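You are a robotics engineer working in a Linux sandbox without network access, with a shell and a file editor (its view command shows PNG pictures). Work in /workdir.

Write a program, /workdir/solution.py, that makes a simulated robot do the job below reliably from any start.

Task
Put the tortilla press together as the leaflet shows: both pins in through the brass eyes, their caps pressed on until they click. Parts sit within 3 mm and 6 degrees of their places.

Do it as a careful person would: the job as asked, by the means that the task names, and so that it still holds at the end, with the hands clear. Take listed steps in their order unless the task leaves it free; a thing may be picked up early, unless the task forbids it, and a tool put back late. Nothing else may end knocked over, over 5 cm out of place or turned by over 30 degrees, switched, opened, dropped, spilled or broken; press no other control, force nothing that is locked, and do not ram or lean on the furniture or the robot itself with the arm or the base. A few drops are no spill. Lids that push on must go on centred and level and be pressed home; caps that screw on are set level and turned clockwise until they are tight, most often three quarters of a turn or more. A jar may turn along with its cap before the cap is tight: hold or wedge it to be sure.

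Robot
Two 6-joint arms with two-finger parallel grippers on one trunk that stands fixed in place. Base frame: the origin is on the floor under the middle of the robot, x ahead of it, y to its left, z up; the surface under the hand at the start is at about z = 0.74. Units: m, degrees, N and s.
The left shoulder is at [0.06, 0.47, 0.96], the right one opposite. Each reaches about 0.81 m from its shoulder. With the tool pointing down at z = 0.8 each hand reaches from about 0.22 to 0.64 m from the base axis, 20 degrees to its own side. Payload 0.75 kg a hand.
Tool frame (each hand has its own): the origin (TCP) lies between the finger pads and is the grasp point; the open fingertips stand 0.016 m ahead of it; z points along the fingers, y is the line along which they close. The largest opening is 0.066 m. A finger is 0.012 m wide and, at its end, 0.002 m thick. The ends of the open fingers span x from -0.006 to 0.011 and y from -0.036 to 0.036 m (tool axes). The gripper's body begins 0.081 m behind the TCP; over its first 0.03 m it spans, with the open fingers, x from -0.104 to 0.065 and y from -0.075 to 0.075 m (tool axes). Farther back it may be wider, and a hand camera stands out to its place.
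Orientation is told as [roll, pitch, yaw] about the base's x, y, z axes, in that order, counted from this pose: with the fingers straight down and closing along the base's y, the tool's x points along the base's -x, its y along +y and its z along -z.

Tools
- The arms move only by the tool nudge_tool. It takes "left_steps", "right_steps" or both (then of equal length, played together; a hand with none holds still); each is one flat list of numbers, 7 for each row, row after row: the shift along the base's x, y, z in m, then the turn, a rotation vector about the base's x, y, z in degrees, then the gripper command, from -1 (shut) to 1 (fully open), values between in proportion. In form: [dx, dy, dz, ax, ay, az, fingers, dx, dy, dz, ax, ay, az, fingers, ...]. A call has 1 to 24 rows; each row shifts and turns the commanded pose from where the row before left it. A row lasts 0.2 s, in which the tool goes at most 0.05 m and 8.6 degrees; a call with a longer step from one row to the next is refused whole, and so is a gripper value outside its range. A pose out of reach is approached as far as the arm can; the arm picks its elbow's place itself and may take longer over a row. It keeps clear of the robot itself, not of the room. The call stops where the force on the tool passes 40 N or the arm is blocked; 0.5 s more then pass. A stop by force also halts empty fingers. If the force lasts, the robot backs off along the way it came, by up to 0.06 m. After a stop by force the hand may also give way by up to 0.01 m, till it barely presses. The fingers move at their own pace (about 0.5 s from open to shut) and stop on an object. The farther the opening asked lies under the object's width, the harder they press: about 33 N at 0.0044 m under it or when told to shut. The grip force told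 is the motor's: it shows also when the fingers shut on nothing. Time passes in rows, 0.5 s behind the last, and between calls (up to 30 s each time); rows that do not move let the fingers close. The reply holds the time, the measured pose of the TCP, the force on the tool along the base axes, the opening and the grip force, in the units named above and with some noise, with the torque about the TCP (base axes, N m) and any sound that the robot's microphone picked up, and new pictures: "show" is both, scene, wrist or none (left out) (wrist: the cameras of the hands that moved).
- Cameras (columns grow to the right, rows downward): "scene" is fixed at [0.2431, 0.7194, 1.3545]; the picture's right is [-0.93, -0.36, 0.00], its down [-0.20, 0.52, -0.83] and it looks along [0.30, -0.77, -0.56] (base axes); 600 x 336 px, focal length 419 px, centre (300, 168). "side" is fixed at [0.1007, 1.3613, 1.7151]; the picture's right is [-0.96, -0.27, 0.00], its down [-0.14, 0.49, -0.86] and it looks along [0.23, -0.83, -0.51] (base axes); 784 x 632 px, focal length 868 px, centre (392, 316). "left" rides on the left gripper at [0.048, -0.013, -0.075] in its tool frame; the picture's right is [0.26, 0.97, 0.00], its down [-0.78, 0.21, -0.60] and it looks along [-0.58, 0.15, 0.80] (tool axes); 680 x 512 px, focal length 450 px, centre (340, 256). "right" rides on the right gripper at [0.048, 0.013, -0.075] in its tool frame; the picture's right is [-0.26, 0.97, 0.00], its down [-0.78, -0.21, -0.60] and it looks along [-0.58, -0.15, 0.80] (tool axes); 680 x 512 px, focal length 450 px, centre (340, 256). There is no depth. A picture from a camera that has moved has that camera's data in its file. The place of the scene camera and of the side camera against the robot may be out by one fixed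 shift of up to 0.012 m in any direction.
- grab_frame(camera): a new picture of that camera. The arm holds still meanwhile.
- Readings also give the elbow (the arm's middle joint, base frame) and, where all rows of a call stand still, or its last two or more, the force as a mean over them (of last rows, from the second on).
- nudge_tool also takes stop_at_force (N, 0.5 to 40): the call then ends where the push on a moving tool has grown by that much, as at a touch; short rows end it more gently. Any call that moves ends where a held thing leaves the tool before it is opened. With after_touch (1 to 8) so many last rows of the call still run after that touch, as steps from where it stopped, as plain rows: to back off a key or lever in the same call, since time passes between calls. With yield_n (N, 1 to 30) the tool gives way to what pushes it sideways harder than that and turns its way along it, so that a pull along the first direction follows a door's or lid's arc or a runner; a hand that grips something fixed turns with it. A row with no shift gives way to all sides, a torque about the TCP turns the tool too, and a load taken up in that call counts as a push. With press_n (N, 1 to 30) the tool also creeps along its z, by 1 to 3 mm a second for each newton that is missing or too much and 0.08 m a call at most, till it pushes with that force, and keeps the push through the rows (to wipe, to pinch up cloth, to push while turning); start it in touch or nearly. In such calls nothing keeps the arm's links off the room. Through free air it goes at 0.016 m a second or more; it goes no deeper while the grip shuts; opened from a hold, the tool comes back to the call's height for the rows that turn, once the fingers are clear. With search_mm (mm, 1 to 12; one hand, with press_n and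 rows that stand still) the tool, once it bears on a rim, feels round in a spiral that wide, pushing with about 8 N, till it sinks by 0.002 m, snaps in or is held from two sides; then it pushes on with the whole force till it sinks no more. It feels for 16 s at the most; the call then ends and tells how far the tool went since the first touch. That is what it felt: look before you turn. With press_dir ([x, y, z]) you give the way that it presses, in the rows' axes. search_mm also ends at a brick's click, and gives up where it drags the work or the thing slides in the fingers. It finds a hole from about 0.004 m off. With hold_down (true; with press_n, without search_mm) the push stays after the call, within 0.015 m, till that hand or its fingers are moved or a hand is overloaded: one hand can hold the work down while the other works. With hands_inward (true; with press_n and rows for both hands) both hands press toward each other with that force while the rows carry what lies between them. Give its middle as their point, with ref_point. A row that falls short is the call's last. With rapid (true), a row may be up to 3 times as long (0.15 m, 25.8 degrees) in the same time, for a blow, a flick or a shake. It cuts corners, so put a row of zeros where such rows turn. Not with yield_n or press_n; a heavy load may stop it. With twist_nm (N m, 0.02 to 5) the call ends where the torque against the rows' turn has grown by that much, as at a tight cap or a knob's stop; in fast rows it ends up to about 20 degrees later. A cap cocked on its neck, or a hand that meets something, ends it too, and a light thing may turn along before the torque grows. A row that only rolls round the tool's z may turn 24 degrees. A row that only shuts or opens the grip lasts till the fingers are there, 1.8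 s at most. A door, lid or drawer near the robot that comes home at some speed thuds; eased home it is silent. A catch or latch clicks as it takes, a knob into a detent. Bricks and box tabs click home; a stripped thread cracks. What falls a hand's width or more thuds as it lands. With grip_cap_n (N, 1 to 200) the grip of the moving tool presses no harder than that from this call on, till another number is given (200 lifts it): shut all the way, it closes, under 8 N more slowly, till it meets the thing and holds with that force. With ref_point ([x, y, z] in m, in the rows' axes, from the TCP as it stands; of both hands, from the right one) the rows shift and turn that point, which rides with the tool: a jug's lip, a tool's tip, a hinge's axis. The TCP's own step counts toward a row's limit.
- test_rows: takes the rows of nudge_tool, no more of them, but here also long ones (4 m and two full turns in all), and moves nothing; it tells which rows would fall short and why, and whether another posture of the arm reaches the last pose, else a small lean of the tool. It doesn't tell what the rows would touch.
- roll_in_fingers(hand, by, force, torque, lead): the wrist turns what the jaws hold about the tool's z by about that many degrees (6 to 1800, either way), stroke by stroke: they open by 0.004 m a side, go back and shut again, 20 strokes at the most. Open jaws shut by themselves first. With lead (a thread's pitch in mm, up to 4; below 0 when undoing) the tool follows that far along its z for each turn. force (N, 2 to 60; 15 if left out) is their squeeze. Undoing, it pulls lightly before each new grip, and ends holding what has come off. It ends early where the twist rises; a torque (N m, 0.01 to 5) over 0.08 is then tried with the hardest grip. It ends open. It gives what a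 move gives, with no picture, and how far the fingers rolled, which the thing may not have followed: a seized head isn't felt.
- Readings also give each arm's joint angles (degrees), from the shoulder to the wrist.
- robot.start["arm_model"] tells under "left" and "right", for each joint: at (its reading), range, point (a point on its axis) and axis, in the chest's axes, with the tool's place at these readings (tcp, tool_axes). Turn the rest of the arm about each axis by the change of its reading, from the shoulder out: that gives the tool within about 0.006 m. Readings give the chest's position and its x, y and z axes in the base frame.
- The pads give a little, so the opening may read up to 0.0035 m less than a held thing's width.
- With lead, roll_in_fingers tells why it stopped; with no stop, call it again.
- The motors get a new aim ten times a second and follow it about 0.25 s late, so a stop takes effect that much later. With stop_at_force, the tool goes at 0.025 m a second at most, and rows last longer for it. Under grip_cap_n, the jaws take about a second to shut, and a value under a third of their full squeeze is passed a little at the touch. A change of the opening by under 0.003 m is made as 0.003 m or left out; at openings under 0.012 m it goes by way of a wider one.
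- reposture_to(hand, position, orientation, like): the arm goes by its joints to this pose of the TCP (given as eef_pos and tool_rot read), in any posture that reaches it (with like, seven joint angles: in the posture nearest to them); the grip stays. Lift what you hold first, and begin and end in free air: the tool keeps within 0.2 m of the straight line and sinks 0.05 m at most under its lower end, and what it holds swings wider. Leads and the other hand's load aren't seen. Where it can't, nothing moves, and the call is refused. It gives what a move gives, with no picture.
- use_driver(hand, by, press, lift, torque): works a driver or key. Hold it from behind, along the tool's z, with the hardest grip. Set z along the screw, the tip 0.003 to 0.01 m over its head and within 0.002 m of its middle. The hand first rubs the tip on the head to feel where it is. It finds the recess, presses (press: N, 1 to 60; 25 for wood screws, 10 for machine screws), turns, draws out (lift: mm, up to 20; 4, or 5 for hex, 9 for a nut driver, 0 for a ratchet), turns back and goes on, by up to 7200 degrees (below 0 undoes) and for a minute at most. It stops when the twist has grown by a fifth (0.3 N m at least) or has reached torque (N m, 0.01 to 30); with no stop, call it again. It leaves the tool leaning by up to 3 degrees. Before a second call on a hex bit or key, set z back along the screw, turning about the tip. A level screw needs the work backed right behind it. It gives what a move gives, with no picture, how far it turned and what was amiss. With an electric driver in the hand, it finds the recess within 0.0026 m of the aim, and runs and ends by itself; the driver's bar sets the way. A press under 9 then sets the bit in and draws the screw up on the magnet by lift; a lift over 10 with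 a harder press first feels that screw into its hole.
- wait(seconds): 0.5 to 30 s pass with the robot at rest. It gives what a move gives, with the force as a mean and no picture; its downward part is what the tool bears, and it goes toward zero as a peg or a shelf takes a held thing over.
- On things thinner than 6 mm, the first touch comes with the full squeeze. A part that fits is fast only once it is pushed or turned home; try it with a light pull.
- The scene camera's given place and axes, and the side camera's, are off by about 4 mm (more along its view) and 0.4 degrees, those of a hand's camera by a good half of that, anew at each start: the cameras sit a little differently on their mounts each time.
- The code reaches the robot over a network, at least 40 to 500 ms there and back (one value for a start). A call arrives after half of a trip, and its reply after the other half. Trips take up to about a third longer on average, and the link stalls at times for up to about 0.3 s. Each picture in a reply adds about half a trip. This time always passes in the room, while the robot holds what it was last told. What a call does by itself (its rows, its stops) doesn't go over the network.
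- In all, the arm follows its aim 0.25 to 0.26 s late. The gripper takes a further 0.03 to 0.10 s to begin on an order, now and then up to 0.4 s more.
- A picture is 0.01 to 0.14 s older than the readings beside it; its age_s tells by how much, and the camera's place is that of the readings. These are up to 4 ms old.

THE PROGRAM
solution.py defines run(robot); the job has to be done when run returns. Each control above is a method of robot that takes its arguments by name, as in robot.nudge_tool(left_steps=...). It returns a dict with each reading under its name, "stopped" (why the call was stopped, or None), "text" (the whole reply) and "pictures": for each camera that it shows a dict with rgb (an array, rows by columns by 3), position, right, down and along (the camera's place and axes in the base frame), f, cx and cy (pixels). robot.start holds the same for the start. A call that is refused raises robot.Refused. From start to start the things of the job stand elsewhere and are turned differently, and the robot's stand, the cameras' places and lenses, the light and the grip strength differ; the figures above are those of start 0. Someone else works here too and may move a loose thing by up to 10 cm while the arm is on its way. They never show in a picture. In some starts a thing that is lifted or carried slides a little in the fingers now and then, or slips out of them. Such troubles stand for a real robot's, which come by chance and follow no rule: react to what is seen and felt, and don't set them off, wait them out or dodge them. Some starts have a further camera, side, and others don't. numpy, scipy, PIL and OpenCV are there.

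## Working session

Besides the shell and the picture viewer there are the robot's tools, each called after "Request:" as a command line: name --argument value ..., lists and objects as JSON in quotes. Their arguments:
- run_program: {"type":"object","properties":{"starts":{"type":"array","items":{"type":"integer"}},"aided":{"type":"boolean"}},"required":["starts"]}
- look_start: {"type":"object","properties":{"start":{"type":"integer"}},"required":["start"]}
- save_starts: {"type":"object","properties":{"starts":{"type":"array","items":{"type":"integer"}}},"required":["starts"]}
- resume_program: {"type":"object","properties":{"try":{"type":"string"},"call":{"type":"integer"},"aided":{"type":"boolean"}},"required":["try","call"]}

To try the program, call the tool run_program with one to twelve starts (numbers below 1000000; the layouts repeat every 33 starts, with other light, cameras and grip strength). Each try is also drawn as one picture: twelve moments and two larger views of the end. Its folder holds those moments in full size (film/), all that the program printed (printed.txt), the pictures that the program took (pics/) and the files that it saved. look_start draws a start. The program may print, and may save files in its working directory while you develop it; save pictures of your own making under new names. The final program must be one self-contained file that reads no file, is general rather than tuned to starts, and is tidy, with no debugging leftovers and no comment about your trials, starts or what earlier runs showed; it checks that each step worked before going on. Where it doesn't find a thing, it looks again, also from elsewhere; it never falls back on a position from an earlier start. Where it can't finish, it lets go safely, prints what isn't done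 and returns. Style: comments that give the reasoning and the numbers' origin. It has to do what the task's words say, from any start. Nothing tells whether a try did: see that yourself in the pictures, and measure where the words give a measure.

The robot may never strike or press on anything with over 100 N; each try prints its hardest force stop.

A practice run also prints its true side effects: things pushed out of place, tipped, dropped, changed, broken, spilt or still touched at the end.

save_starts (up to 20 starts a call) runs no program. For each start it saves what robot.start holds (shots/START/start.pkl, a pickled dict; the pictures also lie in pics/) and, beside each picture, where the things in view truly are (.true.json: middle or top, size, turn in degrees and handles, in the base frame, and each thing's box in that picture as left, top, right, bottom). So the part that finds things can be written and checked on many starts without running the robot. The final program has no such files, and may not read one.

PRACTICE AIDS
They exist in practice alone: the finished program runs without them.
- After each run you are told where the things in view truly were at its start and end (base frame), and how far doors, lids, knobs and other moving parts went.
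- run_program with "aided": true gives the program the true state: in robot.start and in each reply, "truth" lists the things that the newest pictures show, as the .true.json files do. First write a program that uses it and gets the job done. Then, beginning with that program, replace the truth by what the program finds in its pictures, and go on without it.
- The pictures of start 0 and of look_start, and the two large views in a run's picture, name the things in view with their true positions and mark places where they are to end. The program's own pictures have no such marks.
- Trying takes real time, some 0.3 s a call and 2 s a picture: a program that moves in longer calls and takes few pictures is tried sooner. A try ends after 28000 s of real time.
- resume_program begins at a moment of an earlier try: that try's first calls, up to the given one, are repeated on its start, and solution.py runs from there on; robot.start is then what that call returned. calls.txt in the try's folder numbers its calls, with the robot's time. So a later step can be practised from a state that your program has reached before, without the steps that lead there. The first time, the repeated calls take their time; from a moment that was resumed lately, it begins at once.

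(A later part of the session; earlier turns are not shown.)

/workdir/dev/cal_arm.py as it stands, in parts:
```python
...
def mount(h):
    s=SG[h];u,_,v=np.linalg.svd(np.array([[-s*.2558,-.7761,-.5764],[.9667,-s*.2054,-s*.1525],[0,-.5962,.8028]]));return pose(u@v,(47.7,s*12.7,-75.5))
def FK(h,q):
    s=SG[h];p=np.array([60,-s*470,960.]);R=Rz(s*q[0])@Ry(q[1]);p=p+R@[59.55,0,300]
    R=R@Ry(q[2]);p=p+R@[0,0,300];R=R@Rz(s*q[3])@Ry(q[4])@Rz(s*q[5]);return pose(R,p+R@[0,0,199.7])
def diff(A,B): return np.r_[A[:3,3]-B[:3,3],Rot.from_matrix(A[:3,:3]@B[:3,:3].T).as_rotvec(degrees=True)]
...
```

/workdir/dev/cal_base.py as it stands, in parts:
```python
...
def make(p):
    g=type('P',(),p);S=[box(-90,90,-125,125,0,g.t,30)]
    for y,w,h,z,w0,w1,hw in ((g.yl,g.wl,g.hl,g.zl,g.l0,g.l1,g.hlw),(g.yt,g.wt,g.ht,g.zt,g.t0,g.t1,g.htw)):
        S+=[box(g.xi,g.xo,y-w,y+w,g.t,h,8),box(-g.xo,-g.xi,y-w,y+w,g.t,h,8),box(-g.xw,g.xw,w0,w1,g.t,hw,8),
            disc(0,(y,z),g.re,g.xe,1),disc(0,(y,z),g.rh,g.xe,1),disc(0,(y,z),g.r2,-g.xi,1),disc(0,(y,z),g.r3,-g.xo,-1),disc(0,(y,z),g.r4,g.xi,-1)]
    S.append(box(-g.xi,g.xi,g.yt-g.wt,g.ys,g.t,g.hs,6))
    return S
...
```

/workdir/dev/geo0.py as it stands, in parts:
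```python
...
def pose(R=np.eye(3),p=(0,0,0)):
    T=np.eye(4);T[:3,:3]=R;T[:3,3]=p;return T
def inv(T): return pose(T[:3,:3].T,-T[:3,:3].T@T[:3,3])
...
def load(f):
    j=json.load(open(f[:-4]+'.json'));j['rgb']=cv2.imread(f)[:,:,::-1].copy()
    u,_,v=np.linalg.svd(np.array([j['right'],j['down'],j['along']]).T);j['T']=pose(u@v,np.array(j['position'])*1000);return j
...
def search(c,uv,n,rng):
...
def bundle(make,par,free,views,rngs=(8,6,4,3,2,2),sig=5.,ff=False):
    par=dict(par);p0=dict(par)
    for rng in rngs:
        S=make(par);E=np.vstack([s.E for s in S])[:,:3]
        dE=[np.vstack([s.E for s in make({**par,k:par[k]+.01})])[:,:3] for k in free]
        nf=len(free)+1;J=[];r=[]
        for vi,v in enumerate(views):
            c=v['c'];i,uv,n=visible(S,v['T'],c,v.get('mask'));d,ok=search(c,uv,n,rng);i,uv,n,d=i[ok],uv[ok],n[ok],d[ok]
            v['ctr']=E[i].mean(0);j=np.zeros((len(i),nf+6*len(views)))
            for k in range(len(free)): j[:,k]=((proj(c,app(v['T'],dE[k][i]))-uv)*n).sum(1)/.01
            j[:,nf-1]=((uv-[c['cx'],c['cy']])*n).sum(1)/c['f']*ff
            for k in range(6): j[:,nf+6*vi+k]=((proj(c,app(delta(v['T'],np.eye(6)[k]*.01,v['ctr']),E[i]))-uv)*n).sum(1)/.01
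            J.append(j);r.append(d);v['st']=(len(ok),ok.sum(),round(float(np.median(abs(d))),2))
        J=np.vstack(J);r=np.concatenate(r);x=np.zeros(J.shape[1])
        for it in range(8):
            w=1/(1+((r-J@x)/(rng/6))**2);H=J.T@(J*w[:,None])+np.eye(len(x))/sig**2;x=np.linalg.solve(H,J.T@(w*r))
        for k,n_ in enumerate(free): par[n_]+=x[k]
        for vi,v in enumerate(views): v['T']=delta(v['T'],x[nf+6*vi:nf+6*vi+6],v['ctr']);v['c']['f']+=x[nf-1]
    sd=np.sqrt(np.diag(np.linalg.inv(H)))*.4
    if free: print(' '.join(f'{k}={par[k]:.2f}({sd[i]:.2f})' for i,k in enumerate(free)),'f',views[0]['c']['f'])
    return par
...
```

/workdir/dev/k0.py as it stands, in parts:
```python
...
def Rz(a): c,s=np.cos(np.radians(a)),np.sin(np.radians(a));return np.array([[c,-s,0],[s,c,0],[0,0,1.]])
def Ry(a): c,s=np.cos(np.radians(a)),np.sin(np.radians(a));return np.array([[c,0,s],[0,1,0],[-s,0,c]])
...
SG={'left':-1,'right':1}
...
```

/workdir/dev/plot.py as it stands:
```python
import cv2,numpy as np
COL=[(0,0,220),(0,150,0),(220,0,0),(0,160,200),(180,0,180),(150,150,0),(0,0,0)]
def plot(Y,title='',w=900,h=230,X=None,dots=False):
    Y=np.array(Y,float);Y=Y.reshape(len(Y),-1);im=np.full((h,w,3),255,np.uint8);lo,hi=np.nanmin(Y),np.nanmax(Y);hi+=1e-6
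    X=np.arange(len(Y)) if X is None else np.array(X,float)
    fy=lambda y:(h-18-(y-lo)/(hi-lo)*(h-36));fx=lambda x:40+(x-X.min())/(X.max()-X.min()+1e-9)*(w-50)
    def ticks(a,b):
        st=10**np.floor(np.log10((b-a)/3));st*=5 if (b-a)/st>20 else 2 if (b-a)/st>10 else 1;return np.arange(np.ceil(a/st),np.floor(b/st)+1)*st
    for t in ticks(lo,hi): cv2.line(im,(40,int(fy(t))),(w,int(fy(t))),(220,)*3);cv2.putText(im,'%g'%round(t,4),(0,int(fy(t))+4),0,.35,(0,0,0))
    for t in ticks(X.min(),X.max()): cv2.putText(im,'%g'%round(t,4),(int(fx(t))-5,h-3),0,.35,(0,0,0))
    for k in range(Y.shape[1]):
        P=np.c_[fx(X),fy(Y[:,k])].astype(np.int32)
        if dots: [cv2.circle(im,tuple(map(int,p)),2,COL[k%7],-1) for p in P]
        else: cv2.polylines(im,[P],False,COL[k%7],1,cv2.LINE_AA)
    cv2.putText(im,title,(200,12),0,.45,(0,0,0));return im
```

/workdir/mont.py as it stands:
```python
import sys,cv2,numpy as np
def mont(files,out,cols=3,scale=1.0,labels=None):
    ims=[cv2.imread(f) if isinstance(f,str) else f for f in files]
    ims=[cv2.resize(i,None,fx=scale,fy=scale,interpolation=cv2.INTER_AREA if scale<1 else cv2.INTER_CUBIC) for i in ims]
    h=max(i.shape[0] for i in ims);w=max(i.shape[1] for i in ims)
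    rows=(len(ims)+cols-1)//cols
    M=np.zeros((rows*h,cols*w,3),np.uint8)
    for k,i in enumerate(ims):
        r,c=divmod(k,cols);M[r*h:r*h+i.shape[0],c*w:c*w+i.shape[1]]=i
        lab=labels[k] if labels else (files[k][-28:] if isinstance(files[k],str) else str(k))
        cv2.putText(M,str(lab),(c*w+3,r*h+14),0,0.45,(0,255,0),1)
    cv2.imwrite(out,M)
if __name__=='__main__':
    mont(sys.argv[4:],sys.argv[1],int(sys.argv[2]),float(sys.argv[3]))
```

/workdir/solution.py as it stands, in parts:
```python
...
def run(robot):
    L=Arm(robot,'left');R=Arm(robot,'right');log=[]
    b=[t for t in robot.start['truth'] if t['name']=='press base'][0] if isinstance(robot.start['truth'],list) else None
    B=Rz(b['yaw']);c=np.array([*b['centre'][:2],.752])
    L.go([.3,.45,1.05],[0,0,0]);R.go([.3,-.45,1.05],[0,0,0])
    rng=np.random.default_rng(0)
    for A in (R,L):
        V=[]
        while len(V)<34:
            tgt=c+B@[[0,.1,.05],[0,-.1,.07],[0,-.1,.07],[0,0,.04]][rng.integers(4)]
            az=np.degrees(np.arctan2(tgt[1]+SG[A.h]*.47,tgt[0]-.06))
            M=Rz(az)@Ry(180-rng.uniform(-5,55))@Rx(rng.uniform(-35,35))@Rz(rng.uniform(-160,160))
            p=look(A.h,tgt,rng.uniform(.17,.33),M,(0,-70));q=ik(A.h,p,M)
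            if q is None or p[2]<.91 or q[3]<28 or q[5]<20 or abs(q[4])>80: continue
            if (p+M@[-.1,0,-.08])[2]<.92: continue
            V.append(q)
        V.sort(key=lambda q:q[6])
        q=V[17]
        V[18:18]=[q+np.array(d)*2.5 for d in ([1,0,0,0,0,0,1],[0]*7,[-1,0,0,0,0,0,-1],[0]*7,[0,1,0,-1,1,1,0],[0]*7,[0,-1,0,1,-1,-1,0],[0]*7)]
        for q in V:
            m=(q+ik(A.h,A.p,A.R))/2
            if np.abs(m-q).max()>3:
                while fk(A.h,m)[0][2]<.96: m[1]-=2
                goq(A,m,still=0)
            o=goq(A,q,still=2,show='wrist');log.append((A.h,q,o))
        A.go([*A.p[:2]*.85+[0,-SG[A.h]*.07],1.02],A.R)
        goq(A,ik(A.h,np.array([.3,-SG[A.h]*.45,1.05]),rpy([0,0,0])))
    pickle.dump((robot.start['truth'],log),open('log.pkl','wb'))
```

```bash
cd /workdir; cat > tmp/a.py <<'E'
import sys,pickle;sys.path[:0]=['/workdir','/workdir/dev']
from cal_arm import *
from plot import *
D={**pickle.load(open('tmp/arm19.pkl','rb')),**pickle.load(open('tmp/arm30.pkl','rb'))}
def grav(h,q):
    def U(q):
        s=SG[h];R=Rz(s*q[0])@Ry(q[1]);e=R@[59.55,0,300];R=R@Ry(q[2]);w=e+R@[0,0,300];R=R@Rz(s*q[3])@Ry(q[4])@Rz(s*q[5]);g=w+R@[-8,0,80]
        return (.8*e[2]*.6+.7*(e[2]+w[2])/2+.8*g[2])*9.81e-3
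    return -np.array([(U(q+d*.01)-U(q))/np.radians(.01) for d in np.eye(6)])
def pr(h,x,v,use):
    q=v['q'];g=v['g'];dq=x[:6].copy()
    if 'flex' in use: dq+=x[18:24]*g
    if 'sign' in use: dq+=x[24:30]*np.tanh(g/.03)
    if 'gain' in use: dq+=x[30:36]*(q-[35,30,70,0,70,0])/57
    if 'sin' in use: dq+=x[36:42]*np.sin(np.radians(q))+x[42:48]*np.cos(np.radians(q))
    if 'hys' in use: dq+=x[48:54]*v['hy']
    B=pose(Rot.from_rotvec(x[12:15]*('brot' in use),degrees=True).as_matrix(),x[6:9]*('bpos' in use)+[60,-SG[h]*470,960])@pose(p=[-60,SG[h]*470,-960])
    return B@FK(h,q+dq)@inv(FK(h,q))@v['Tr']@pose(p=x[9:12])@mount(h)@pose(Rot.from_rotvec(x[15:18],degrees=True).as_matrix())
sig=np.r_[[3]*6,[4]*3,[2]*3,[.5]*3,[.3]*3,[1]*6,[.5]*6,[.7]*6,[.7]*12,[.5]*6]
ims=[]
for use in ('bpos','bpos brot','bpos flex','bpos flex sign','bpos flex gain','bpos flex sin','bpos flex hys','bpos flex sin sign hys'):
  rr=[]
  for (st,h),V in D.items():
    for i,v in enumerate(V): v['g']=grav(h,v['q']);v['hy']=np.sign(v['qc']-V[i-1]['qc'])
    G=[v for v in V if v['ok']]
    res=lambda x:np.array([diff(v['C']@pose(p=[0,-20,150]),pr(h,x,v,use)@pose(p=[0,-20,150])) for v in G])
    x=least_squares(lambda x:np.r_[(res(x)*[1,1,1,3,3,3]).ravel()*2,x/sig],np.zeros(54),loss='soft_l1',max_nfev=8).x
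    r=res(x);rr.append(r)
    if use in('bpos flex','bpos flex sin sign hys'): print('   ',st,h,x[:12].round(1),'flex',x[18:24].round(2),*(('sign',x[24:30].round(1),'sin',np.hypot(x[36:42],x[42:48]).round(1),'hys',x[48:].round(2)) if 'sin' in use else ()))
    if use=='bpos flex': ims.append(plot(np.clip(r[:,:3],-4,4),st+h))
  print(use,(np.median(abs(np.vstack(rr)),0)*1.48).round(2),flush=True)
mont(ims,'tmp/m1.png',2)
E
OMP_NUM_THREADS=1 python3 tmp/a.py
```

```text
bpos [0.77 0.83 0.76 0.22 0.15 0.12]
bpos brot [0.66 0.75 0.88 0.21 0.16 0.12]
    19 right [ 0.8  0.1  0.5 -2.7 -0.3  4.2 -1.2  1.6 -1.5  1.2 -0.3 -1.4] flex [ 0.    0.02 -0.17 -0.26  0.01 -0.18]
    19 left [-0.7  0.8 -0.4  2.1  0.6  1.2 -2.9  3.2 -0.9  1.5 -0.5 -1.7] flex [ 0.   -0.02 -0.24 -0.53  0.18  0.2 ]
    52 right [ 0.9  1.1 -0.2 -2.7 -0.4  2.7 -0.6  0.5 -0.4 -1.4  1.7  0.3] flex [-0.   -0.09 -0.02 -0.16 -0.07  0.  ]
    52 left [-0.7 -0.2 -0.   2.   0.4  0.9 -0.1  0.1  0.1 -0.3  0.1 -0.2] flex [-0.    0.02 -0.05  0.08 -0.04  0.01]
    30 right [ 0.7  1.   0.1 -3.8  1.5 -1.2  0.6  0.6  0.2  0.6  0.1  0.2] flex [-0.   -0.06 -0.18 -0.49  0.12  0.02]
    30 left [ 0.4 -0.  -0.1  0.2 -0.2  0.  -0.  -0.  -0.  -0.  -0.   0. ] flex [-0.    0.   -0.4   0.01 -0.03  0.  ]
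bpos flex [0.77 0.76 0.91 0.31 0.24 0.23]
bpos flex sign [1.14 0.86 0.83 0.36 0.24 0.21]
bpos flex gain [0.84 0.87 0.92 0.34 0.27 0.24]
bpos flex sin [0.83 0.83 0.79 0.28 0.23 0.23]
bpos flex hys [1.21 1.34 1.33 0.37 0.28 0.2 ]
    19 right [ 0.4 -0.  -0.1 -1.2 -0.2  1.  -0.2  0.1 -0.   0.1  0.1 -0. ] flex [ 0.    0.02 -0.02  0.01  0.01 -0.  ] sign [ 0.  -0.  -0.1 -0.1 -0.  -0.1] sin [0.3 0.  0.2 0.9 0.2 0.4] hys [ 0.01  0.02 -0.07  0.04  0.03  0.73]
    19 left [-0.8 -0.5 -0.2  2.   0.6  1.1 -2.   1.4 -2.2  1.2 -0.4  0.4] flex [ 0.    0.09 -0.27 -0.67  0.15 -0.09] sign [ 0. -0. -0. -0.  0. -0.] sin [0.6 0.2 0.5 0.3 0.5 0.1] hys [ 0.03 -0.03  0.    0.05 -0.01  0.01]
    52 right [ 0.6  0.2 -0.2 -1.9 -0.1  1.8 -0.3  0.2 -0.1 -0.7  0.6 -0. ] flex [-0.    0.01 -0.09 -0.05  0.01 -0.  ] sign [-0.   0.2 -0.2 -0.2 -0.2 -0.1] sin [0.5 0.5 0.1 1.3 0.  0.3] hys [ 0.03 -0.04 -0.08 -0.01 -0.04  1.  ]
    52 left [-0.6 -0.2 -0.3  1.8  0.6  0.9 -1.3  0.7 -1.3 -2.7  1.   0.6] flex [-0.    0.09 -0.13 -0.45 -0.05  0.01] sign [ 0.  -0.1 -0.1 -0.   0.   0. ] sin [0.6 0.4 0.6 0.4 0.5 0.1] hys [ 0.02 -0.01 -0.02  0.04 -0.03  0.  ]
    30 right [ 0.8 -0.3  0.3 -3.8  1.5 -2.   3.4  2.2  2.2  1.1  1.7  0.5] flex [-0.    0.13 -0.13  0.    0.44 -0.06] sign [-0.  -0.1  0.1  0.  -0.  -0.1] sin [0.2 0.2 0.6 0.2 0.5 0.1] hys [ 0.01 -0.02 -0.    0.03 -0.01 -0.02]
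    30 left [ 0.3 -0.  -0.1  0.1 -0.2  0.  -0.  -0.  -0.  -0.  -0.   0. ] flex [-0.   -0.   -0.3   0.01 -0.02  0.  ] sign [-0.  -0.  -0.1  0.  -0.1  0. ] sin [0.2 0.  0.1 0.1 0.2 0. ] hys [ 0.08  0.02 -0.01 -0.04  0.01  0.04]
bpos flex sin sign hys [0.79 0.86 0.79 0.33 0.23 0.21]
```

```bash
cd /workdir; python3 - <<'E'
s=open('tmp/a.py').read()
s=s.replace("x=least_squares(lambda x:np.r_[(res(x)*[1,1,1,3,3,3]).ravel()*2,x/sig],np.zeros(54),loss='soft_l1',max_nfev=8).x","x=gn(lambda x:(res(x)*[1,1,1,3,3,3]).ravel()*3)")
s=s.replace("ims=[]","""ims=[]
def gn(f):
    x=np.zeros(54)
    for it in range(3):
        r=f(x);J=np.array([(f(x+d*.01)-r)/.01 for d in np.eye(54)]).T;w=np.ones(len(r))
        for k in range(10):
            dx=-np.linalg.solve(J.T@(J*w[:,None])+np.diag(sig**-2),J.T@(w*r)+x/sig**2);w=1/(1+((r+J@dx)/2)**2)
        x+=dx
    return x
""").replace("'bpos flex sign','bpos flex gain','bpos flex sin','bpos flex hys',","'flex','bpos flex sign','bpos flex gain','bpos flex sin',")
open('tmp/a.py','w').write(s)
E
OMP_NUM_THREADS=1 python3 tmp/a.py
```

```text
bpos [0.52 0.49 0.66 0.22 0.12 0.09]
bpos brot [0.51 0.45 0.63 0.19 0.1  0.09]
    19 right [ 0.8  0.   0.5 -2.7 -0.3  3.6 -1.2  1.4 -1.6  1.1  0.1 -1.4] flex [ 0.    0.02 -0.19 -0.27  0.07 -0.08]
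    19 left [-0.7  0.7 -0.7  2.1  0.6  1.2 -2.3  3.4 -0.8  1.4 -0.7 -1.5] flex [ 0.   -0.01 -0.13 -0.51  0.29  0.38]
    52 right [ 0.8 -0.   0.6 -2.7 -0.4  3.6 -1.1  1.2 -1.3 -1.9  1.5  0.7] flex [ 0.    0.03 -0.19 -0.19  0.19  0.39]
    52 left [-0.7  0.6 -0.4  2.1  0.6  1.2 -2.4  2.1 -1.2 -2.2  0.9 -2.2] flex [ 0.   -0.   -0.21 -0.52 -0.02  0.79]
    30 right [ 1.   0.1  1.6 -3.9  1.4 -2.2  4.7  3.5  0.5  1.5  2.  -1.3] flex [ 0.    0.01 -0.34 -0.26  0.35 -0.41]
    30 left [  0.3   0.4  -0.4   0.1  -3.3   1.6 -11.4   4.    0.8  -1.7  -1.1  -2.3] flex [ 0.   -0.   -0.15 -0.14  0.32 -0.25]
bpos flex [0.5  0.47 0.66 0.19 0.1  0.09]
flex [0.55 0.74 0.62 0.23 0.17 0.13]
bpos flex sign [0.5  0.48 0.65 0.2  0.11 0.09]
bpos flex gain [0.41 0.36 0.49 0.19 0.1  0.09]
bpos flex sin [0.41 0.34 0.49 0.19 0.1  0.08]
    19 right [ 0.8 -0.3 -0.4 -2.6 -0.1  3.6 -1.8  1.  -0.6  0.6 -0.1  0.6] flex [ 0.    0.1  -0.04 -0.52 -0.01 -0.  ] sign [ 0. -0. -0. -0.  0.  0.] sin [0.3 0.2 0.7 0.2 0.3 0.1] hys [ 0.    0.   -0.   -0.01 -0.01  0.02]
    19 left [-0.8 -0.6 -0.2  2.1  0.6  1.1 -1.7  1.3 -2.3  1.2 -0.4  0.5] flex [ 0.    0.11 -0.26 -0.81  0.05 -0.18] sign [ 0. -0. -0. -0.  0. -0.] sin [0.6 0.2 0.5 0.4 0.5 0.1] hys [ 0.03 -0.03  0.01  0.06 -0.01  0.  ]
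    52 right [ 0.8 -0.8 -0.3 -2.6 -0.   3.5 -1.7  0.6 -0.2 -2.4  1.3  2.6] flex [ 0.    0.14  0.   -0.32 -0.11 -0.06] sign [ 0.  -0.  -0.  -0.1  0.   0. ] sin [0.3 0.2 0.5 0.2 0.2 0. ] hys [ 0.01 -0.01 -0.01 -0.02  0.    0.06]
    52 left [-0.7 -0.5 -0.5  1.9  0.9  1.2 -1.7  0.8 -2.5 -2.6  1.3  0.1] flex [ 0.    0.13 -0.22 -1.   -0.04 -0.05] sign [ 0. -0. -0.  0.  0.  0.] sin [0.6 0.4 0.7 0.4 0.4 0.1] hys [ 0.02 -0.01 -0.02  0.03 -0.04 -0.02]
    30 right [ 0.8 -0.9  1.  -3.7  1.5 -2.1  4.1  2.7  1.6  1.   1.9  0.4] flex [ 0.    0.19 -0.25 -0.2   0.37 -0.11] sign [ 0.  -0.   0.   0.   0.  -0.1] sin [0.2 0.5 0.6 0.3 0.4 0.1] hys [ 0.   -0.02 -0.01 -0.   -0.01  0.03]
    30 left [ -0.   -0.   -0.9  -0.4  -3.5   1.5 -11.4   1.9  -0.9  -1.8  -0.9  -0.5] flex [ 0.    0.02  0.03 -0.53  0.99 -0.14] sign [ 0.  -0.  -0.   0.  -0.2 -0. ] sin [0.7 0.6 0.5 0.6 0.8 0.1] hys [-0.    0.01 -0.    0.01 -0.03 -0.07]
bpos flex sin sign hys [0.4  0.31 0.48 0.19 0.1  0.08]
```

View /workdir/tmp/m1.png

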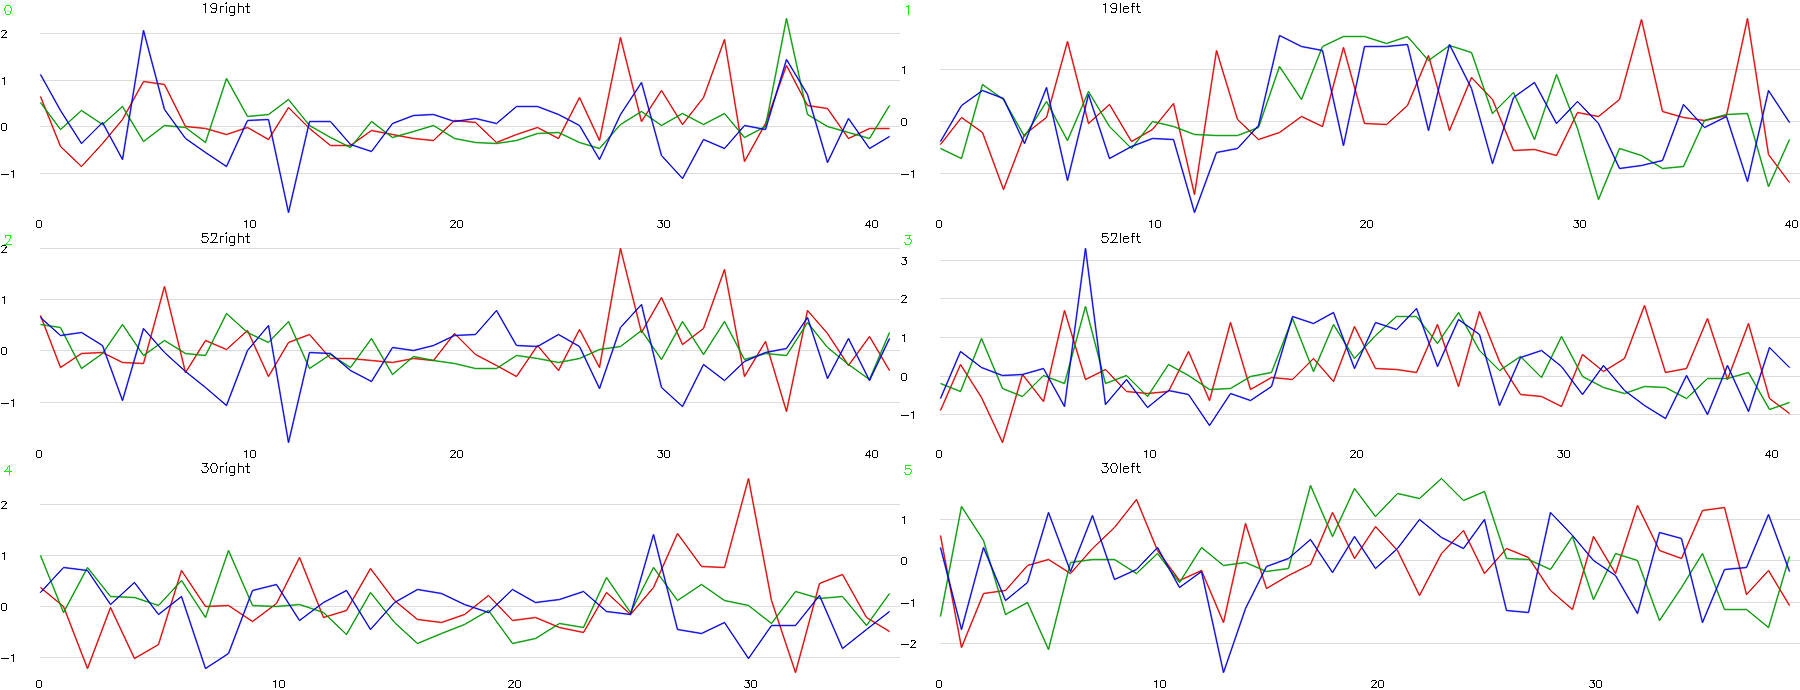

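```bash
cd /workdir; mkdir -p src; cat > src/10_geom.py <<'E'
"""Puts the tortilla press together in the leaflet's order: top plate, hinge pin, its cap, wear
block, lever, lever pin, its cap.

The arms' readings are degrees off, and the fits have about a millimetre of play. So the edges of
small models of the parts are fitted to the pictures, and one Kalman filter learns from these fits
both where the parts are and how each arm errs. Every placing is aimed with the held part and its
seat in the same picture, and is looked at again afterwards.

Lengths are in mm and angles in degrees; only the calls to the robot use metres. A pose is a 4 x 4
matrix. A twist is a shift followed by a rotation vector.
"""
import itertools

import cv2
import numpy as np
from scipy.spatial.transform import Rotation

# ---------------------------------------------------------------------------------- geometry

RAD = np.pi / 180
UP = np.array([0.0, 0.0, 1.0])


def unit(v):
    v = np.asarray(v, float)
    return v / np.maximum(np.linalg.norm(v, axis=-1, keepdims=True), 1e-12)


def length(v):
    return np.linalg.norm(v, axis=-1)


def wrap(angle):
    return (angle + 180) % 360 - 180


def pose(rotation, position=(0, 0, 0)):
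    T = np.eye(4)
    T[:3, :3], T[:3, 3] = rotation, position
    return T


def shift(x=0.0, y=0.0, z=0.0):
    return pose(np.eye(3), (x, y, z))


def turn(axis, angle):
    """The pose that turns about the axis 'x', 'y' or 'z'."""
    i, j = {"x": (1, 2), "y": (2, 0), "z": (0, 1)}[axis]
    T = np.eye(4)
    T[i, i] = T[j, j] = np.cos(angle * RAD)
    T[j, i] = np.sin(angle * RAD)
    T[i, j] = -T[j, i]
    return T


def inverse(T):
    return pose(T[:3, :3].T, -T[:3, :3].T @ T[:3, 3])


def apply(T, points):
    return np.asarray(points, float) @ T[:3, :3].T + T[:3, 3]


def yaw_of(T):
    return np.arctan2(T[1, 0], T[0, 0]) / RAD


def rotation_of(vector):
    return cv2.Rodrigues(np.asarray(vector, float) * RAD)[0]


def twist_pose(twist, about=(0, 0, 0)):
    """The pose that turns by the twist about the given point and then shifts."""
    R = rotation_of(twist[3:])
    return pose(R, np.asarray(twist[:3]) + about - R @ about)


def difference(A, B):
    """The shift and the turn, in the outer axes, that take pose B to pose A."""
    return np.r_[A[:3, 3] - B[:3, 3], Rotation.from_matrix(A[:3, :3] @ B[:3, :3].T).as_rotvec() / RAD]


def between(A, B, share):
    return twist_pose(difference(B, A) * share, A[:3, 3]) @ A


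def aligned(T, own, wanted, about=(0, 0, 0)):
    """T after the least turn about its point `about` that lays its direction `own` along `wanted`."""
    now = T[:3, :3] @ own
    axis = np.cross(now, wanted)
    angle = np.arctan2(length(axis), now @ wanted) / RAD
    return twist_pose(np.r_[0, 0, 0, unit(axis) * angle], apply(T, about)) @ T


def adjoint(T):
    """Takes a twist told in the frame T to the same motion told in the outer frame."""
    A = np.zeros((6, 6))
    A[:3, :3] = A[3:, 3:] = T[:3, :3]
    A[:3, 3:] = np.cross(T[:3, 3], T[:3, :3].T).T * RAD
    return A


WOOD, WALNUT, RED, BRASS, STEEL, GREY, PAPER, HOLE, ROBOT, UNKNOWN = range(10)


class Solid:
    """A convex body of one colour between two parallel rings of corners.

    Each row of `edges` holds a piece's two ends, the normals of the two faces that meet there, the
    radius it is rounded with, and whether it only stands for a smooth surface.
    """

    def __init__(self, colour, a, b, bevel=0.0, mark=False):
        a, b = np.array(a, float), np.array(b, float)
        self.colour, self.mark = colour, mark
        self.corners = np.vstack([a, b])
        self.centre = self.corners.mean(0)
        self.radius = length(self.corners - self.centre).max()
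        a_next, b_next = np.roll(a, -1, 0), np.roll(b, -1, 0)
        sides = unit(np.cross(a_next - a, b - a))
        sides *= np.sign(((a - self.centre) * sides).sum(1))[:, None]
        axis = unit(np.cross(a[1] - a[0], a[2] - a[0]))
        axis *= np.sign(axis @ (b[0] - a[0]))
        self.normals = np.vstack([sides, -axis, axis])
        self.offsets = np.r_[(sides * a).sum(1), -axis @ a[0], axis @ b[0]]
        rows = []
        for i in range(len(a)):
            lines = [(b[i], b_next[i], axis if mark else sides[i], axis, False)]
            if not mark:
                lines += [(a[i], a_next[i], sides[i], -axis, False),
                          (a[i], b[i], sides[i], sides[i - 1], len(a) > 8)]
            for p, q, n1, n2, smooth in lines:
                ends = np.linspace(p, q, int(length(q - p) / max(10, self.radius / 12)) + 2)
                rows += [np.r_[u, v, n1, n2, bevel, smooth] for u, v in zip(ends, ends[1:])]
        self.edges = np.array(rows)


def box(colour, xs, ys, zs, bevel=0.0, top=None):
    """A box from its three spans; `top` gives other x and y spans for its second end."""
    def ring(x, y, z):
        return [(x[0], y[0], z), (x[1], y[0], z), (x[1], y[1], z), (x[0], y[1], z)]
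    return Solid(colour, ring(xs, ys, zs[0]), ring(*(top or (xs, ys)), zs[1]), bevel)


def rod(colour, axis, span, radius, at=(0, 0), sides=24, end_radius=None, mark=False):
    """A cylinder or cone along an axis. With eight sides the radius is that of the flats."""
    angles = (np.arange(sides) + 0.5) * 2 * np.pi / sides
    outward = np.c_[np.cos(angles), np.sin(angles)] / np.cos(np.pi / sides) ** (1 if sides == 8 else 0.6)
    rings = [np.insert(at + r * outward, "xyz".index(axis), end, 1)
             for r, end in zip((radius, end_radius or radius), span)]
    return Solid(colour, *rings, mark=mark)


def hole(axis, level, facing, radius, at=(0, 0)):
    """The mouth of a hole, as a dark disc on a face."""
    return rod(HOLE, axis, (level, level + 0.02 * facing), radius, at, mark=True)


E
cat > src/30_vision.py <<'E'
# ------------------------------------------------------------------------------------ vision

class Picture:
    """One picture, with the measures that fitting needs. Points are told in the camera's frame."""

    def __init__(self, camera, data):
        self.camera = camera
        self.f = data["f"]
        self.middle = np.array([data["cx"], data["cy"]]) - 0.5
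        self.rgb = cv2.GaussianBlur(np.asarray(data["rgb"], np.float32), (0, 0), 0.7)
        self.size = np.array(self.rgb.shape[1::-1])

    def project(self, points):
        return self.middle + self.f * points[..., :2] / np.maximum(points[..., 2:], 1.0)

    def rays(self, pixels):
        return unit(np.c_[(pixels - self.middle) / self.f, np.ones(len(pixels))])

    def holds(self, pixels, margin=3):
        return ((pixels >= margin) & (pixels <= self.size - 1 - margin)).all(-1)


def read(image, pixels):
    """An image's values at a two-dimensional array of fractional pixels."""
    return cv2.remap(image, pixels.astype(np.float32), None, cv2.INTER_LINEAR, borderMode=cv2.BORDER_REPLICATE)


def cast(bodies, rays):
    """Distance, colour and normal of what each ray from the origin meets first. A body is (solids, pose)."""
    distance = np.full(len(rays), np.inf)
    colour = np.full(len(rays), UNKNOWN)
    normal = np.zeros((len(rays), 3))
    for solids, T in bodies:
        eye, local = inverse(T)[:3, 3], rays @ T[:3, :3]
        for solid in solids:
            to = solid.centre - eye
            near = np.nonzero(to @ to - np.maximum(local @ to, 0) ** 2 < solid.radius ** 2)[0]
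            if not len(near):
                continue
            slope = local[near] @ solid.normals.T + 1e-12
            crossing = (solid.offsets - solid.normals @ eye) / slope
            entries = np.where(slope < 0, crossing, -np.inf)
            entry = entries.max(1)
            hit = (entry > 0) & (entry < np.where(slope > 0, crossing, np.inf).min(1)) & (entry < distance[near])
            distance[near[hit]], colour[near[hit]] = entry[hit], solid.colour
            normal[near[hit]] = solid.normals[entries[hit].argmax(1)] @ T[:3, :3].T
    return distance, colour, normal


class Outline:
    """Points along those edges of a model that should show in a picture, about 5 px apart."""

    def __init__(self, picture, solids, T, others, spacing=5.0):
        edges = np.vstack([solid.edges for solid in solids])
        eye = inverse(T)[:3, 3]
        view = eye - edges[:, :3]
        front1, front2 = (view * edges[:, 6:9]).sum(1) > 0, (view * edges[:, 9:12]).sum(1) > 0
        start, end = apply(T, edges[:, :3]), apply(T, edges[:, 3:6])
        a, b = picture.project(start), picture.project(end)
        shown = np.where(edges[:, 13] > 0, front1 ^ front2, front1 | front2)
        shown &= (np.minimum(start[:, 2], end[:, 2]) > 15) & (picture.holds(a) | picture.holds(b))
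        counts = np.where(shown, np.ceil(length(b - a) / spacing), 0).astype(int)
        row = np.repeat(np.arange(len(edges)), counts)
        share = (np.arange(len(row)) - (np.cumsum(counts) - counts)[row] + 0.5) / counts[row]
        edges, crease = edges[row], (front1 & front2)[row]
        points = edges[:, :3] + share[:, None] * (edges[:, 3:6] - edges[:, :3])
        along = unit((b - a)[row])
        across = np.c_[-along[:, 1], along[:, 0]]
        seen = apply(T, points)
        pixels = picture.project(seen)

        # What lies on the edge and just beside it tells whether it is hidden, or only a seam.
        sides = np.vstack([pixels + k * across for k in (-1.5, 0, 1.5)])
        distance, colour, normal = (v.reshape(3, len(row), *v.shape[1:])
                                    for v in cast([(solids, T)] + others, picture.rays(sides)))
        alike = colour[0] == colour[2]
        keep = picture.holds(pixels) & (distance[1] > length(seen) - 0.6)
        keep &= ~(alike & ((normal[0] * normal[2]).sum(1) > 0.8))
        if solids[0].colour != ROBOT:
            # The robot's model is rough: stay well clear of it.
            robot = [body for body in others if body[0][0].colour == ROBOT]
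            around = np.vstack([pixels + 5 * step for step in (across, -across, along, -along)])
            keep &= cast(robot, picture.rays(around))[0].reshape(4, -1).min(0) > length(seen) + 3

        # A rounded edge shows where the line of sight grazes it, or else in the middle of its arc.
        n1, n2, sight = edges[:, 6:9], edges[:, 9:12], eye - points
        grazed = unit(n1 * abs((sight * n2).sum(1))[:, None] + n2 * abs((sight * n1).sum(1))[:, None])
        points = points + edges[:, 12:13] * (np.where(crease[:, None], unit(n1 + n2), grazed) - n1 - n2)
        trust = np.where(crease & (edges[:, 12] > 0.8), 0.15, np.where(alike, 0.5, 1.0))
        self.points, self.across, self.alike = points[keep], across[keep], alike[keep]
        self.colours = colour[::2].T[keep]
        self.weights = (trust * length(b - a)[row] / counts[row] / spacing)[keep]
        self.row, self.share = row[keep], share[keep]


E
cat > dev/models_p.py <<'E'
# parametric models, for measuring
def P(p): return type('P',(),p)
def m_base(p):
    g=P(p);S=[box(WOOD,(-90,90),(-125,125),(g.b,g.t),g.bv)]
    for y,w,h,z,w0,w1,hw in ((g.yl,g.wl,g.hl,g.zl,g.l0,g.l1,g.hlw),(g.yt,g.wt,g.ht,g.zt,g.t0,g.t1,g.htw)):
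        S+=[box(WALNUT,(g.xi,g.xo),(y-w,y+w),(g.t,h),g.bc),box(WALNUT,(-g.xo,-g.xi),(y-w,y+w),(g.t,h),g.bc),box(WALNUT,(-g.xo,g.xo),(w0,w1),(g.t,hw),g.bc),
            rod(BRASS,'x',(g.xo-.01,g.xe),g.re,(y,z)),hole('x',g.xe,1,g.rh,(y,z)),hole('x',-g.xi,1,g.r2,(y,z)),hole('x',-g.xo,-1,g.r3,(y,z)),hole('x',g.xi,-1,g.r2,(y,z))]
    S.append(box(WALNUT,(-g.xi,g.xi),(g.yt-g.wt,g.yt+g.wt),(g.t,g.hs),g.bc))
    return S
p_base=dict(b=0,bv=2,bc=.4,t=24.3,yl=104.5,wl=12,hl=64.3,zl=52.3,l0=117,l1=125,hlw=60.3,yt=-100.5,wt=13,ht=106.6,zt=93.6,t0=-122,t1=-114,htw=101.6,xi=13,xo=31,re=11.6,xe=31.6,rh=5,r2=4.5,r3=4.5,hs=80.5)
def m_plate(p):
    g=P(p)
    return [box(WOOD,(-g.x,g.x),(g.p0,g.p1),(0,g.t),g.bv),box(WALNUT,(-g.w,g.w),(g.r0,0),(g.t,g.h),g.bc),rod(WALNUT,'x',(-g.w,g.w),g.r,(0,g.z)),hole('x',g.w,1,g.rh,(0,g.z)),hole('x',-g.w,-1,g.rh,(0,g.z)),hole('z',g.h,1,g.rb,(0,g.yb))]
p_plate=dict(x=85,p0=-188,p1=-18,t=16,w=12,r0=-178,z=28,h=40,r=12,rh=4.5,yb=-51,rb=5.4,bv=2,bc=.4)
def m_lever(p):
    g=P(p)
    return [box(WALNUT,(-g.w,g.w),(g.y0,g.y1),(g.z0,g.z1),g.bv),rod(WALNUT,'x',(-g.w2,g.w2),g.r),hole('x',g.w2,1,g.rh),hole('x',-g.w2,-1,g.rh)]
p_lever=dict(w=12,w2=12,y0=8,y1=250,z0=-13,z1=11,r=13,rh=4.5,bv=2)
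def m_block(p):
    g=P(p)
    return [box(BRASS,(-g.w,g.w),(-g.l,g.l),(g.z0,16),g.bv),rod(BRASS,'z',(-12,g.z0),g.r)]
p_block=dict(w=12,l=20,z0=0,r=5,bv=1.5)
def m_pin(p):
    g=P(p)
    return [rod(RED,'x',(g.a,g.c),g.R,sides=8),rod(RED,'x',(g.c,g.e),g.R,sides=8,end_radius=g.R2),rod(STEEL,'x',(g.a,g.l),g.r),rod(STEEL,'x',(g.l,-84),g.r,end_radius=g.r1)]
p_pin=dict(a=-10,c=8,e=10,R=10,R2=8.5,r=4,l=-81.5,r1=2.6)
def m_cap(p):
    g=P(p)
    return [rod(RED,'x',(g.c,10),g.R,sides=8),rod(RED,'x',(g.c,g.e),g.R,sides=8,end_radius=g.R2),hole('x',10,1,g.r)]
p_cap=dict(c=-8,e=-10,R=10,R2=8.5,r=5)
def m_board(p):
    g=P(p);S=[box(GREY,(-g.x,g.x),(-g.y,g.y),(-12,0),g.bv),rod(GREY,'z',(0,g.h),g.r,(g.rx,g.ry)),hole('z',g.h,1,g.rh,(g.rx,g.ry))]
    return S
p_board=dict(x=340,y=165,bv=2,h=12,r=11,rx=220,ry=110,rh=5.5)
def m_leaf(p):
    g=P(p);c,s=np.cos(g.a*RAD),np.sin(g.a*RAD)
    ring=[(g.y,g.z),(g.y+g.l*s,g.z+g.l*c),(g.y+g.l*s+c,g.z+g.l*c-s),(g.y+c,g.z-s)]
    return [Solid(PAPER,[(-g.w,*r) for r in ring],[(g.w,*r) for r in ring])]
p_leaf=dict(a=27,y=-96,z=1,l=297,w=210)
def m_fing(p,w=66):
    g=P(p);S=[]
    for s in(-1,1):
        S.append(box(ROBOT,(g.x0,g.x1),(s*(w/2+g.y0),s*(w/2+g.y1)),(g.z,-45),top=((g.X0,g.X1),(s*(w/2+g.Y0),s*(w/2+g.Y1)))))
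    return S
p_fing=dict(x0=1.2,x1=11.4,y0=0,y1=1.5,z=15.5,X0=-20.3,X1=24.5,Y0=6,Y1=24)
E
cat > dev/cal2.py <<'E'
import sys,pickle,json,glob;sys.path[:0]=['/workdir','/workdir/dev']
import geo0,cal_arm
from mont import mont
for f in ('src/10_geom.py','src/30_vision.py','dev/models_p.py'): exec(open('/workdir/'+f).read())
def overlay(c,S,T,others,z=1,im=None,col=(0,255,0)):
    if im is None: im=cv2.resize((255*(c['rgb'][:,:,::-1]/255.)**.6).astype(np.uint8),None,fx=z,fy=z,interpolation=cv2.INTER_CUBIC)
    pic=Picture('',c);o=Outline(pic,S,T,others)
    for p in pic.project(apply(T,o.points)): cv2.circle(im,tuple((((p+.5)*z-.5)*8).round().astype(int)),7,col,-1,cv2.LINE_AA,3)
    return im
def bundle(make,par,free,views,groups,rngs=(6,4,3,2,2),sig=2.,vsig=(.7,.7,.7,.15,.15,.15),gsig=(5,5,.3,.1,.1,3)):
    """views: c, C (camera pose), g (group key), others (camera frame); groups: key-> world pose"""
    par=dict(par);keys=list(groups);nf=len(free);acc={k:np.zeros(6) for k in keys}
    for v in views: v.setdefault('x',np.zeros(6))
    for rng in rngs:
        cache={};n=nf+6*len(keys);H=np.diag(np.r_[np.full(nf,sig**-2.),np.tile(np.array(gsig,float)**-2,len(keys))]);g=-H@np.r_[np.zeros(nf),np.concatenate([acc[k] for k in keys])];back=[];res=[]
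        for v in views:
            ar=v.get('args',())
            if ar not in cache:
                S=make(par,*ar);E=np.vstack([s.edges for s in S]);dE=[]
                for k in free:
                    for e in(1e-4,-1e-4):
                        E2=np.vstack([s.edges for s in make({**par,k:par[k]+e},*ar)])
                        if E2.shape==E.shape: dE.append((E2-E)/e);break
                    else: dE.append(E*0)
                cache[ar]=S,E,dE
            S,E,dE=cache[ar]
            c=v['c'];pic=Picture('',c);T0=inverse(v['C'])@groups[v['g']];ab=v.setdefault('ab',T0[:3,3].copy() if length(T0[:3,3])<0 else np.array([0,-20,120.]));T=twist_pose(v['x'],ab)@T0;v['T']=T
            o=Outline(pic,S,T,v['others']);v['n']=o.weights.sum()
            if len(o.points)<12: continue
            X=apply(T,o.points);uv=pic.project(X);c['F']=pic.rgb;d,ok=geo0.search(c,uv,o.across,rng);c.pop('F')
            G=np.c_[o.across*pic.f/X[:,2:],-(o.across*(uv-pic.middle)).sum(1)/X[:,2]];Gl=G@T[:3,:3]
            J=np.zeros((len(d),n+6));e=E[o.row];sh=o.share[:,None];bv=(o.points-(e[:,:3]*(1-sh)+e[:,3:6]*sh))/np.where(e[:,12:13]!=0,e[:,12:13],1)
            for k in range(nf): de=dE[k][o.row];J[:,k]=(Gl*(de[:,:3]*(1-sh)+de[:,3:6]*sh+bv*de[:,12:13])).sum(1)
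            i=nf+6*keys.index(v['g']);J[:,i:i+6]=np.c_[Gl,np.cross(o.points,Gl)*RAD];J[:,n:]=np.c_[G,np.cross(X-ab,G)*RAD]
            w=ok*o.weights/(1+(d/(rng/3.5))**2)/.5**2;A=J.T@(J*w[:,None]);b=J.T@(w*d);vs=np.array(v.get('sig',vsig),float)
            A[n:,n:]+=np.diag(vs**-2);b[n:]-=v['x']/vs**2;K=np.linalg.inv(A[n:,n:]);H+=A[:n,:n]-A[:n,n:]@K@A[n:,:n];g+=b[:n]-A[:n,n:]@K@b[n:];back.append((v,K,A[n:,:n],b[n:]));res.append(abs(d[ok]))
        x=np.linalg.solve(H,g)
        for k,nm in enumerate(free): par[nm]+=x[k]
        for i,k in enumerate(keys): groups[k]=groups[k]@twist_pose(x[nf+6*i:nf+6*i+6]);acc[k]+=x[nf+6*i:nf+6*i+6]
        for v,K,A,b in back: v['x']+=K@(b-A@x)
    sd=np.sqrt(np.diag(np.linalg.inv(H)))
    print(make.__name__,len(back),'views, res %.2f:'%np.median(np.concatenate(res)),' '.join(f'{k}={par[k]:.2f}'+('?' if sd[i]>.15 else '') for i,k in enumerate(free)),flush=True)
    return par
def truepose(t):
    n=t['name'];c=np.array(t['centre'])*1e3;z0=t['foot_top_z'][0]*1e3;Y=turn('z',t['yaw'])
    if n=='press base': return 'base',shift(c[0],c[1],z0)@Y
    if n=='top plate': return 'plate',shift(c[0],c[1],z0)@Y@shift(y=88)
    if n=='walnut lever': return 'lever',shift(*c)@Y@shift(y=-118.5)
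    if n=='brass wear block': return 'block',shift(*c)@Y@turn('y',t['tilt'])@shift(z=-2)
    if n=='red-headed pivot pin': return 'pin',shift(*c)@turn('z',t['yaw']-172-90)@shift(37)
    if n=='red pin cap': return 'cap',shift(*c)@turn('z',t['yaw']-175-90)
    if n=='grey prep board': return 'board',shift(c[0],c[1],752)@Y
    if n=='press leaflet': return 'leaf',shift(c[0],c[1],740)@Y
    return None,None
E
cat > tmp/a.py <<'E'
exec(open('dev/cal2.py').read())
# fingers: mean shape over all starts, each view with its own mount shift
V=[]
for s in range(33):
    d=pickle.load(open(f'shots/{s}/start.pkl','rb'))
    for h in('left','right'): V.append(dict(c=d['pictures'][h],C=cal_arm.mount(h),g=(s,h),others=[],sig=(.01,)*3+(.2,)*3,ab=np.zeros(3)))
for n,w in(('069',66),('071',46),('073',33),('076',20)): V.append(dict(c=geo0.load(f'runs/005_start61/pics/{n}_right.png'),C=cal_arm.mount('right'),g=61,others=[],args=(w,),sig=(.01,)*6))
G={v['g']:np.eye(4) for v in V}
S=m_fing(p_fing)
for v in V[:67]:
    pic=Picture('',v['c']);o=Outline(pic,S,inverse(v['C']),[]);k=~o.alike;sg=np.where(o.colours[k,0]==ROBOT,1,-1)[:,None]
    L=np.log(cv2.GaussianBlur(pic.rgb[...,0],(0,0),1.5)+30);D=np.mgrid[-6:6.1:.6,-6:6.1:.6,-6:6.1:.6].reshape(3,-1).T
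    uv=pic.project(apply(inverse(v['C']),o.points[k][None,::2]+D[:,None]));a=(o.across[k]*sg)[::2]*2.5
    G[v['g']]=shift(*D[np.minimum(read(L,uv+a)-read(L,uv-a),.7).mean(1).argmax()])
m=np.array([G[k][:3,3] for k in G]);print(m.mean(0),m.std(0))
p=bundle(m_fing,p_fing,list(p_fing),V,G,(6,6,4,4,3,3,2,2,2),gsig=(2,2,2,.001,.001,.001))
m=np.array([G[k][:3,3] for k in G]);print(m[:66:2].mean(0),m[1::2].mean(0),m.std(0),abs(m).max(0));print([(k,G[k][:3,3].round(1)) for k in((19,'right'),(19,'left'),(30,'right'),(30,'left'),61)])
mont([overlay(v['c'],m_fing(p,*v.get('args',())),v['T'],[]) for v in (V[0],V[3],V[-1])],'tmp/m1.png',3)
E
OMP_NUM_THREADS=1 python3 tmp/a.py
```

```text
[-2.40895522  0.04477612 -0.17910448] [1.9709632  1.30433074 2.42009851]
m_fing 70 views, res 0.11: x0=1.08? x1=11.04? y0=0.13 y1=2.01 z=16.17 X0=-20.52? X1=23.44? Y0=5.98 Y1=28.08
[-2.54477411 -0.04699024  0.04626321] [-2.34787058  0.07398608 -0.15648956] [1.92009659 1.23842421 2.42144804] [5.72680308 2.45688752 6.10628924]
[((19, 'right'), array([-2.4,  0.1, -1. ])), ((19, 'left'), array([-3. ,  0.4, -0.4])), ((30, 'right'), array([-2.8, -1.6, -1.1])), ((30, 'left'), array([-0.5,  0.9,  0. ])), (61, array([-0. ,  2.1, -0. ]))]
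```

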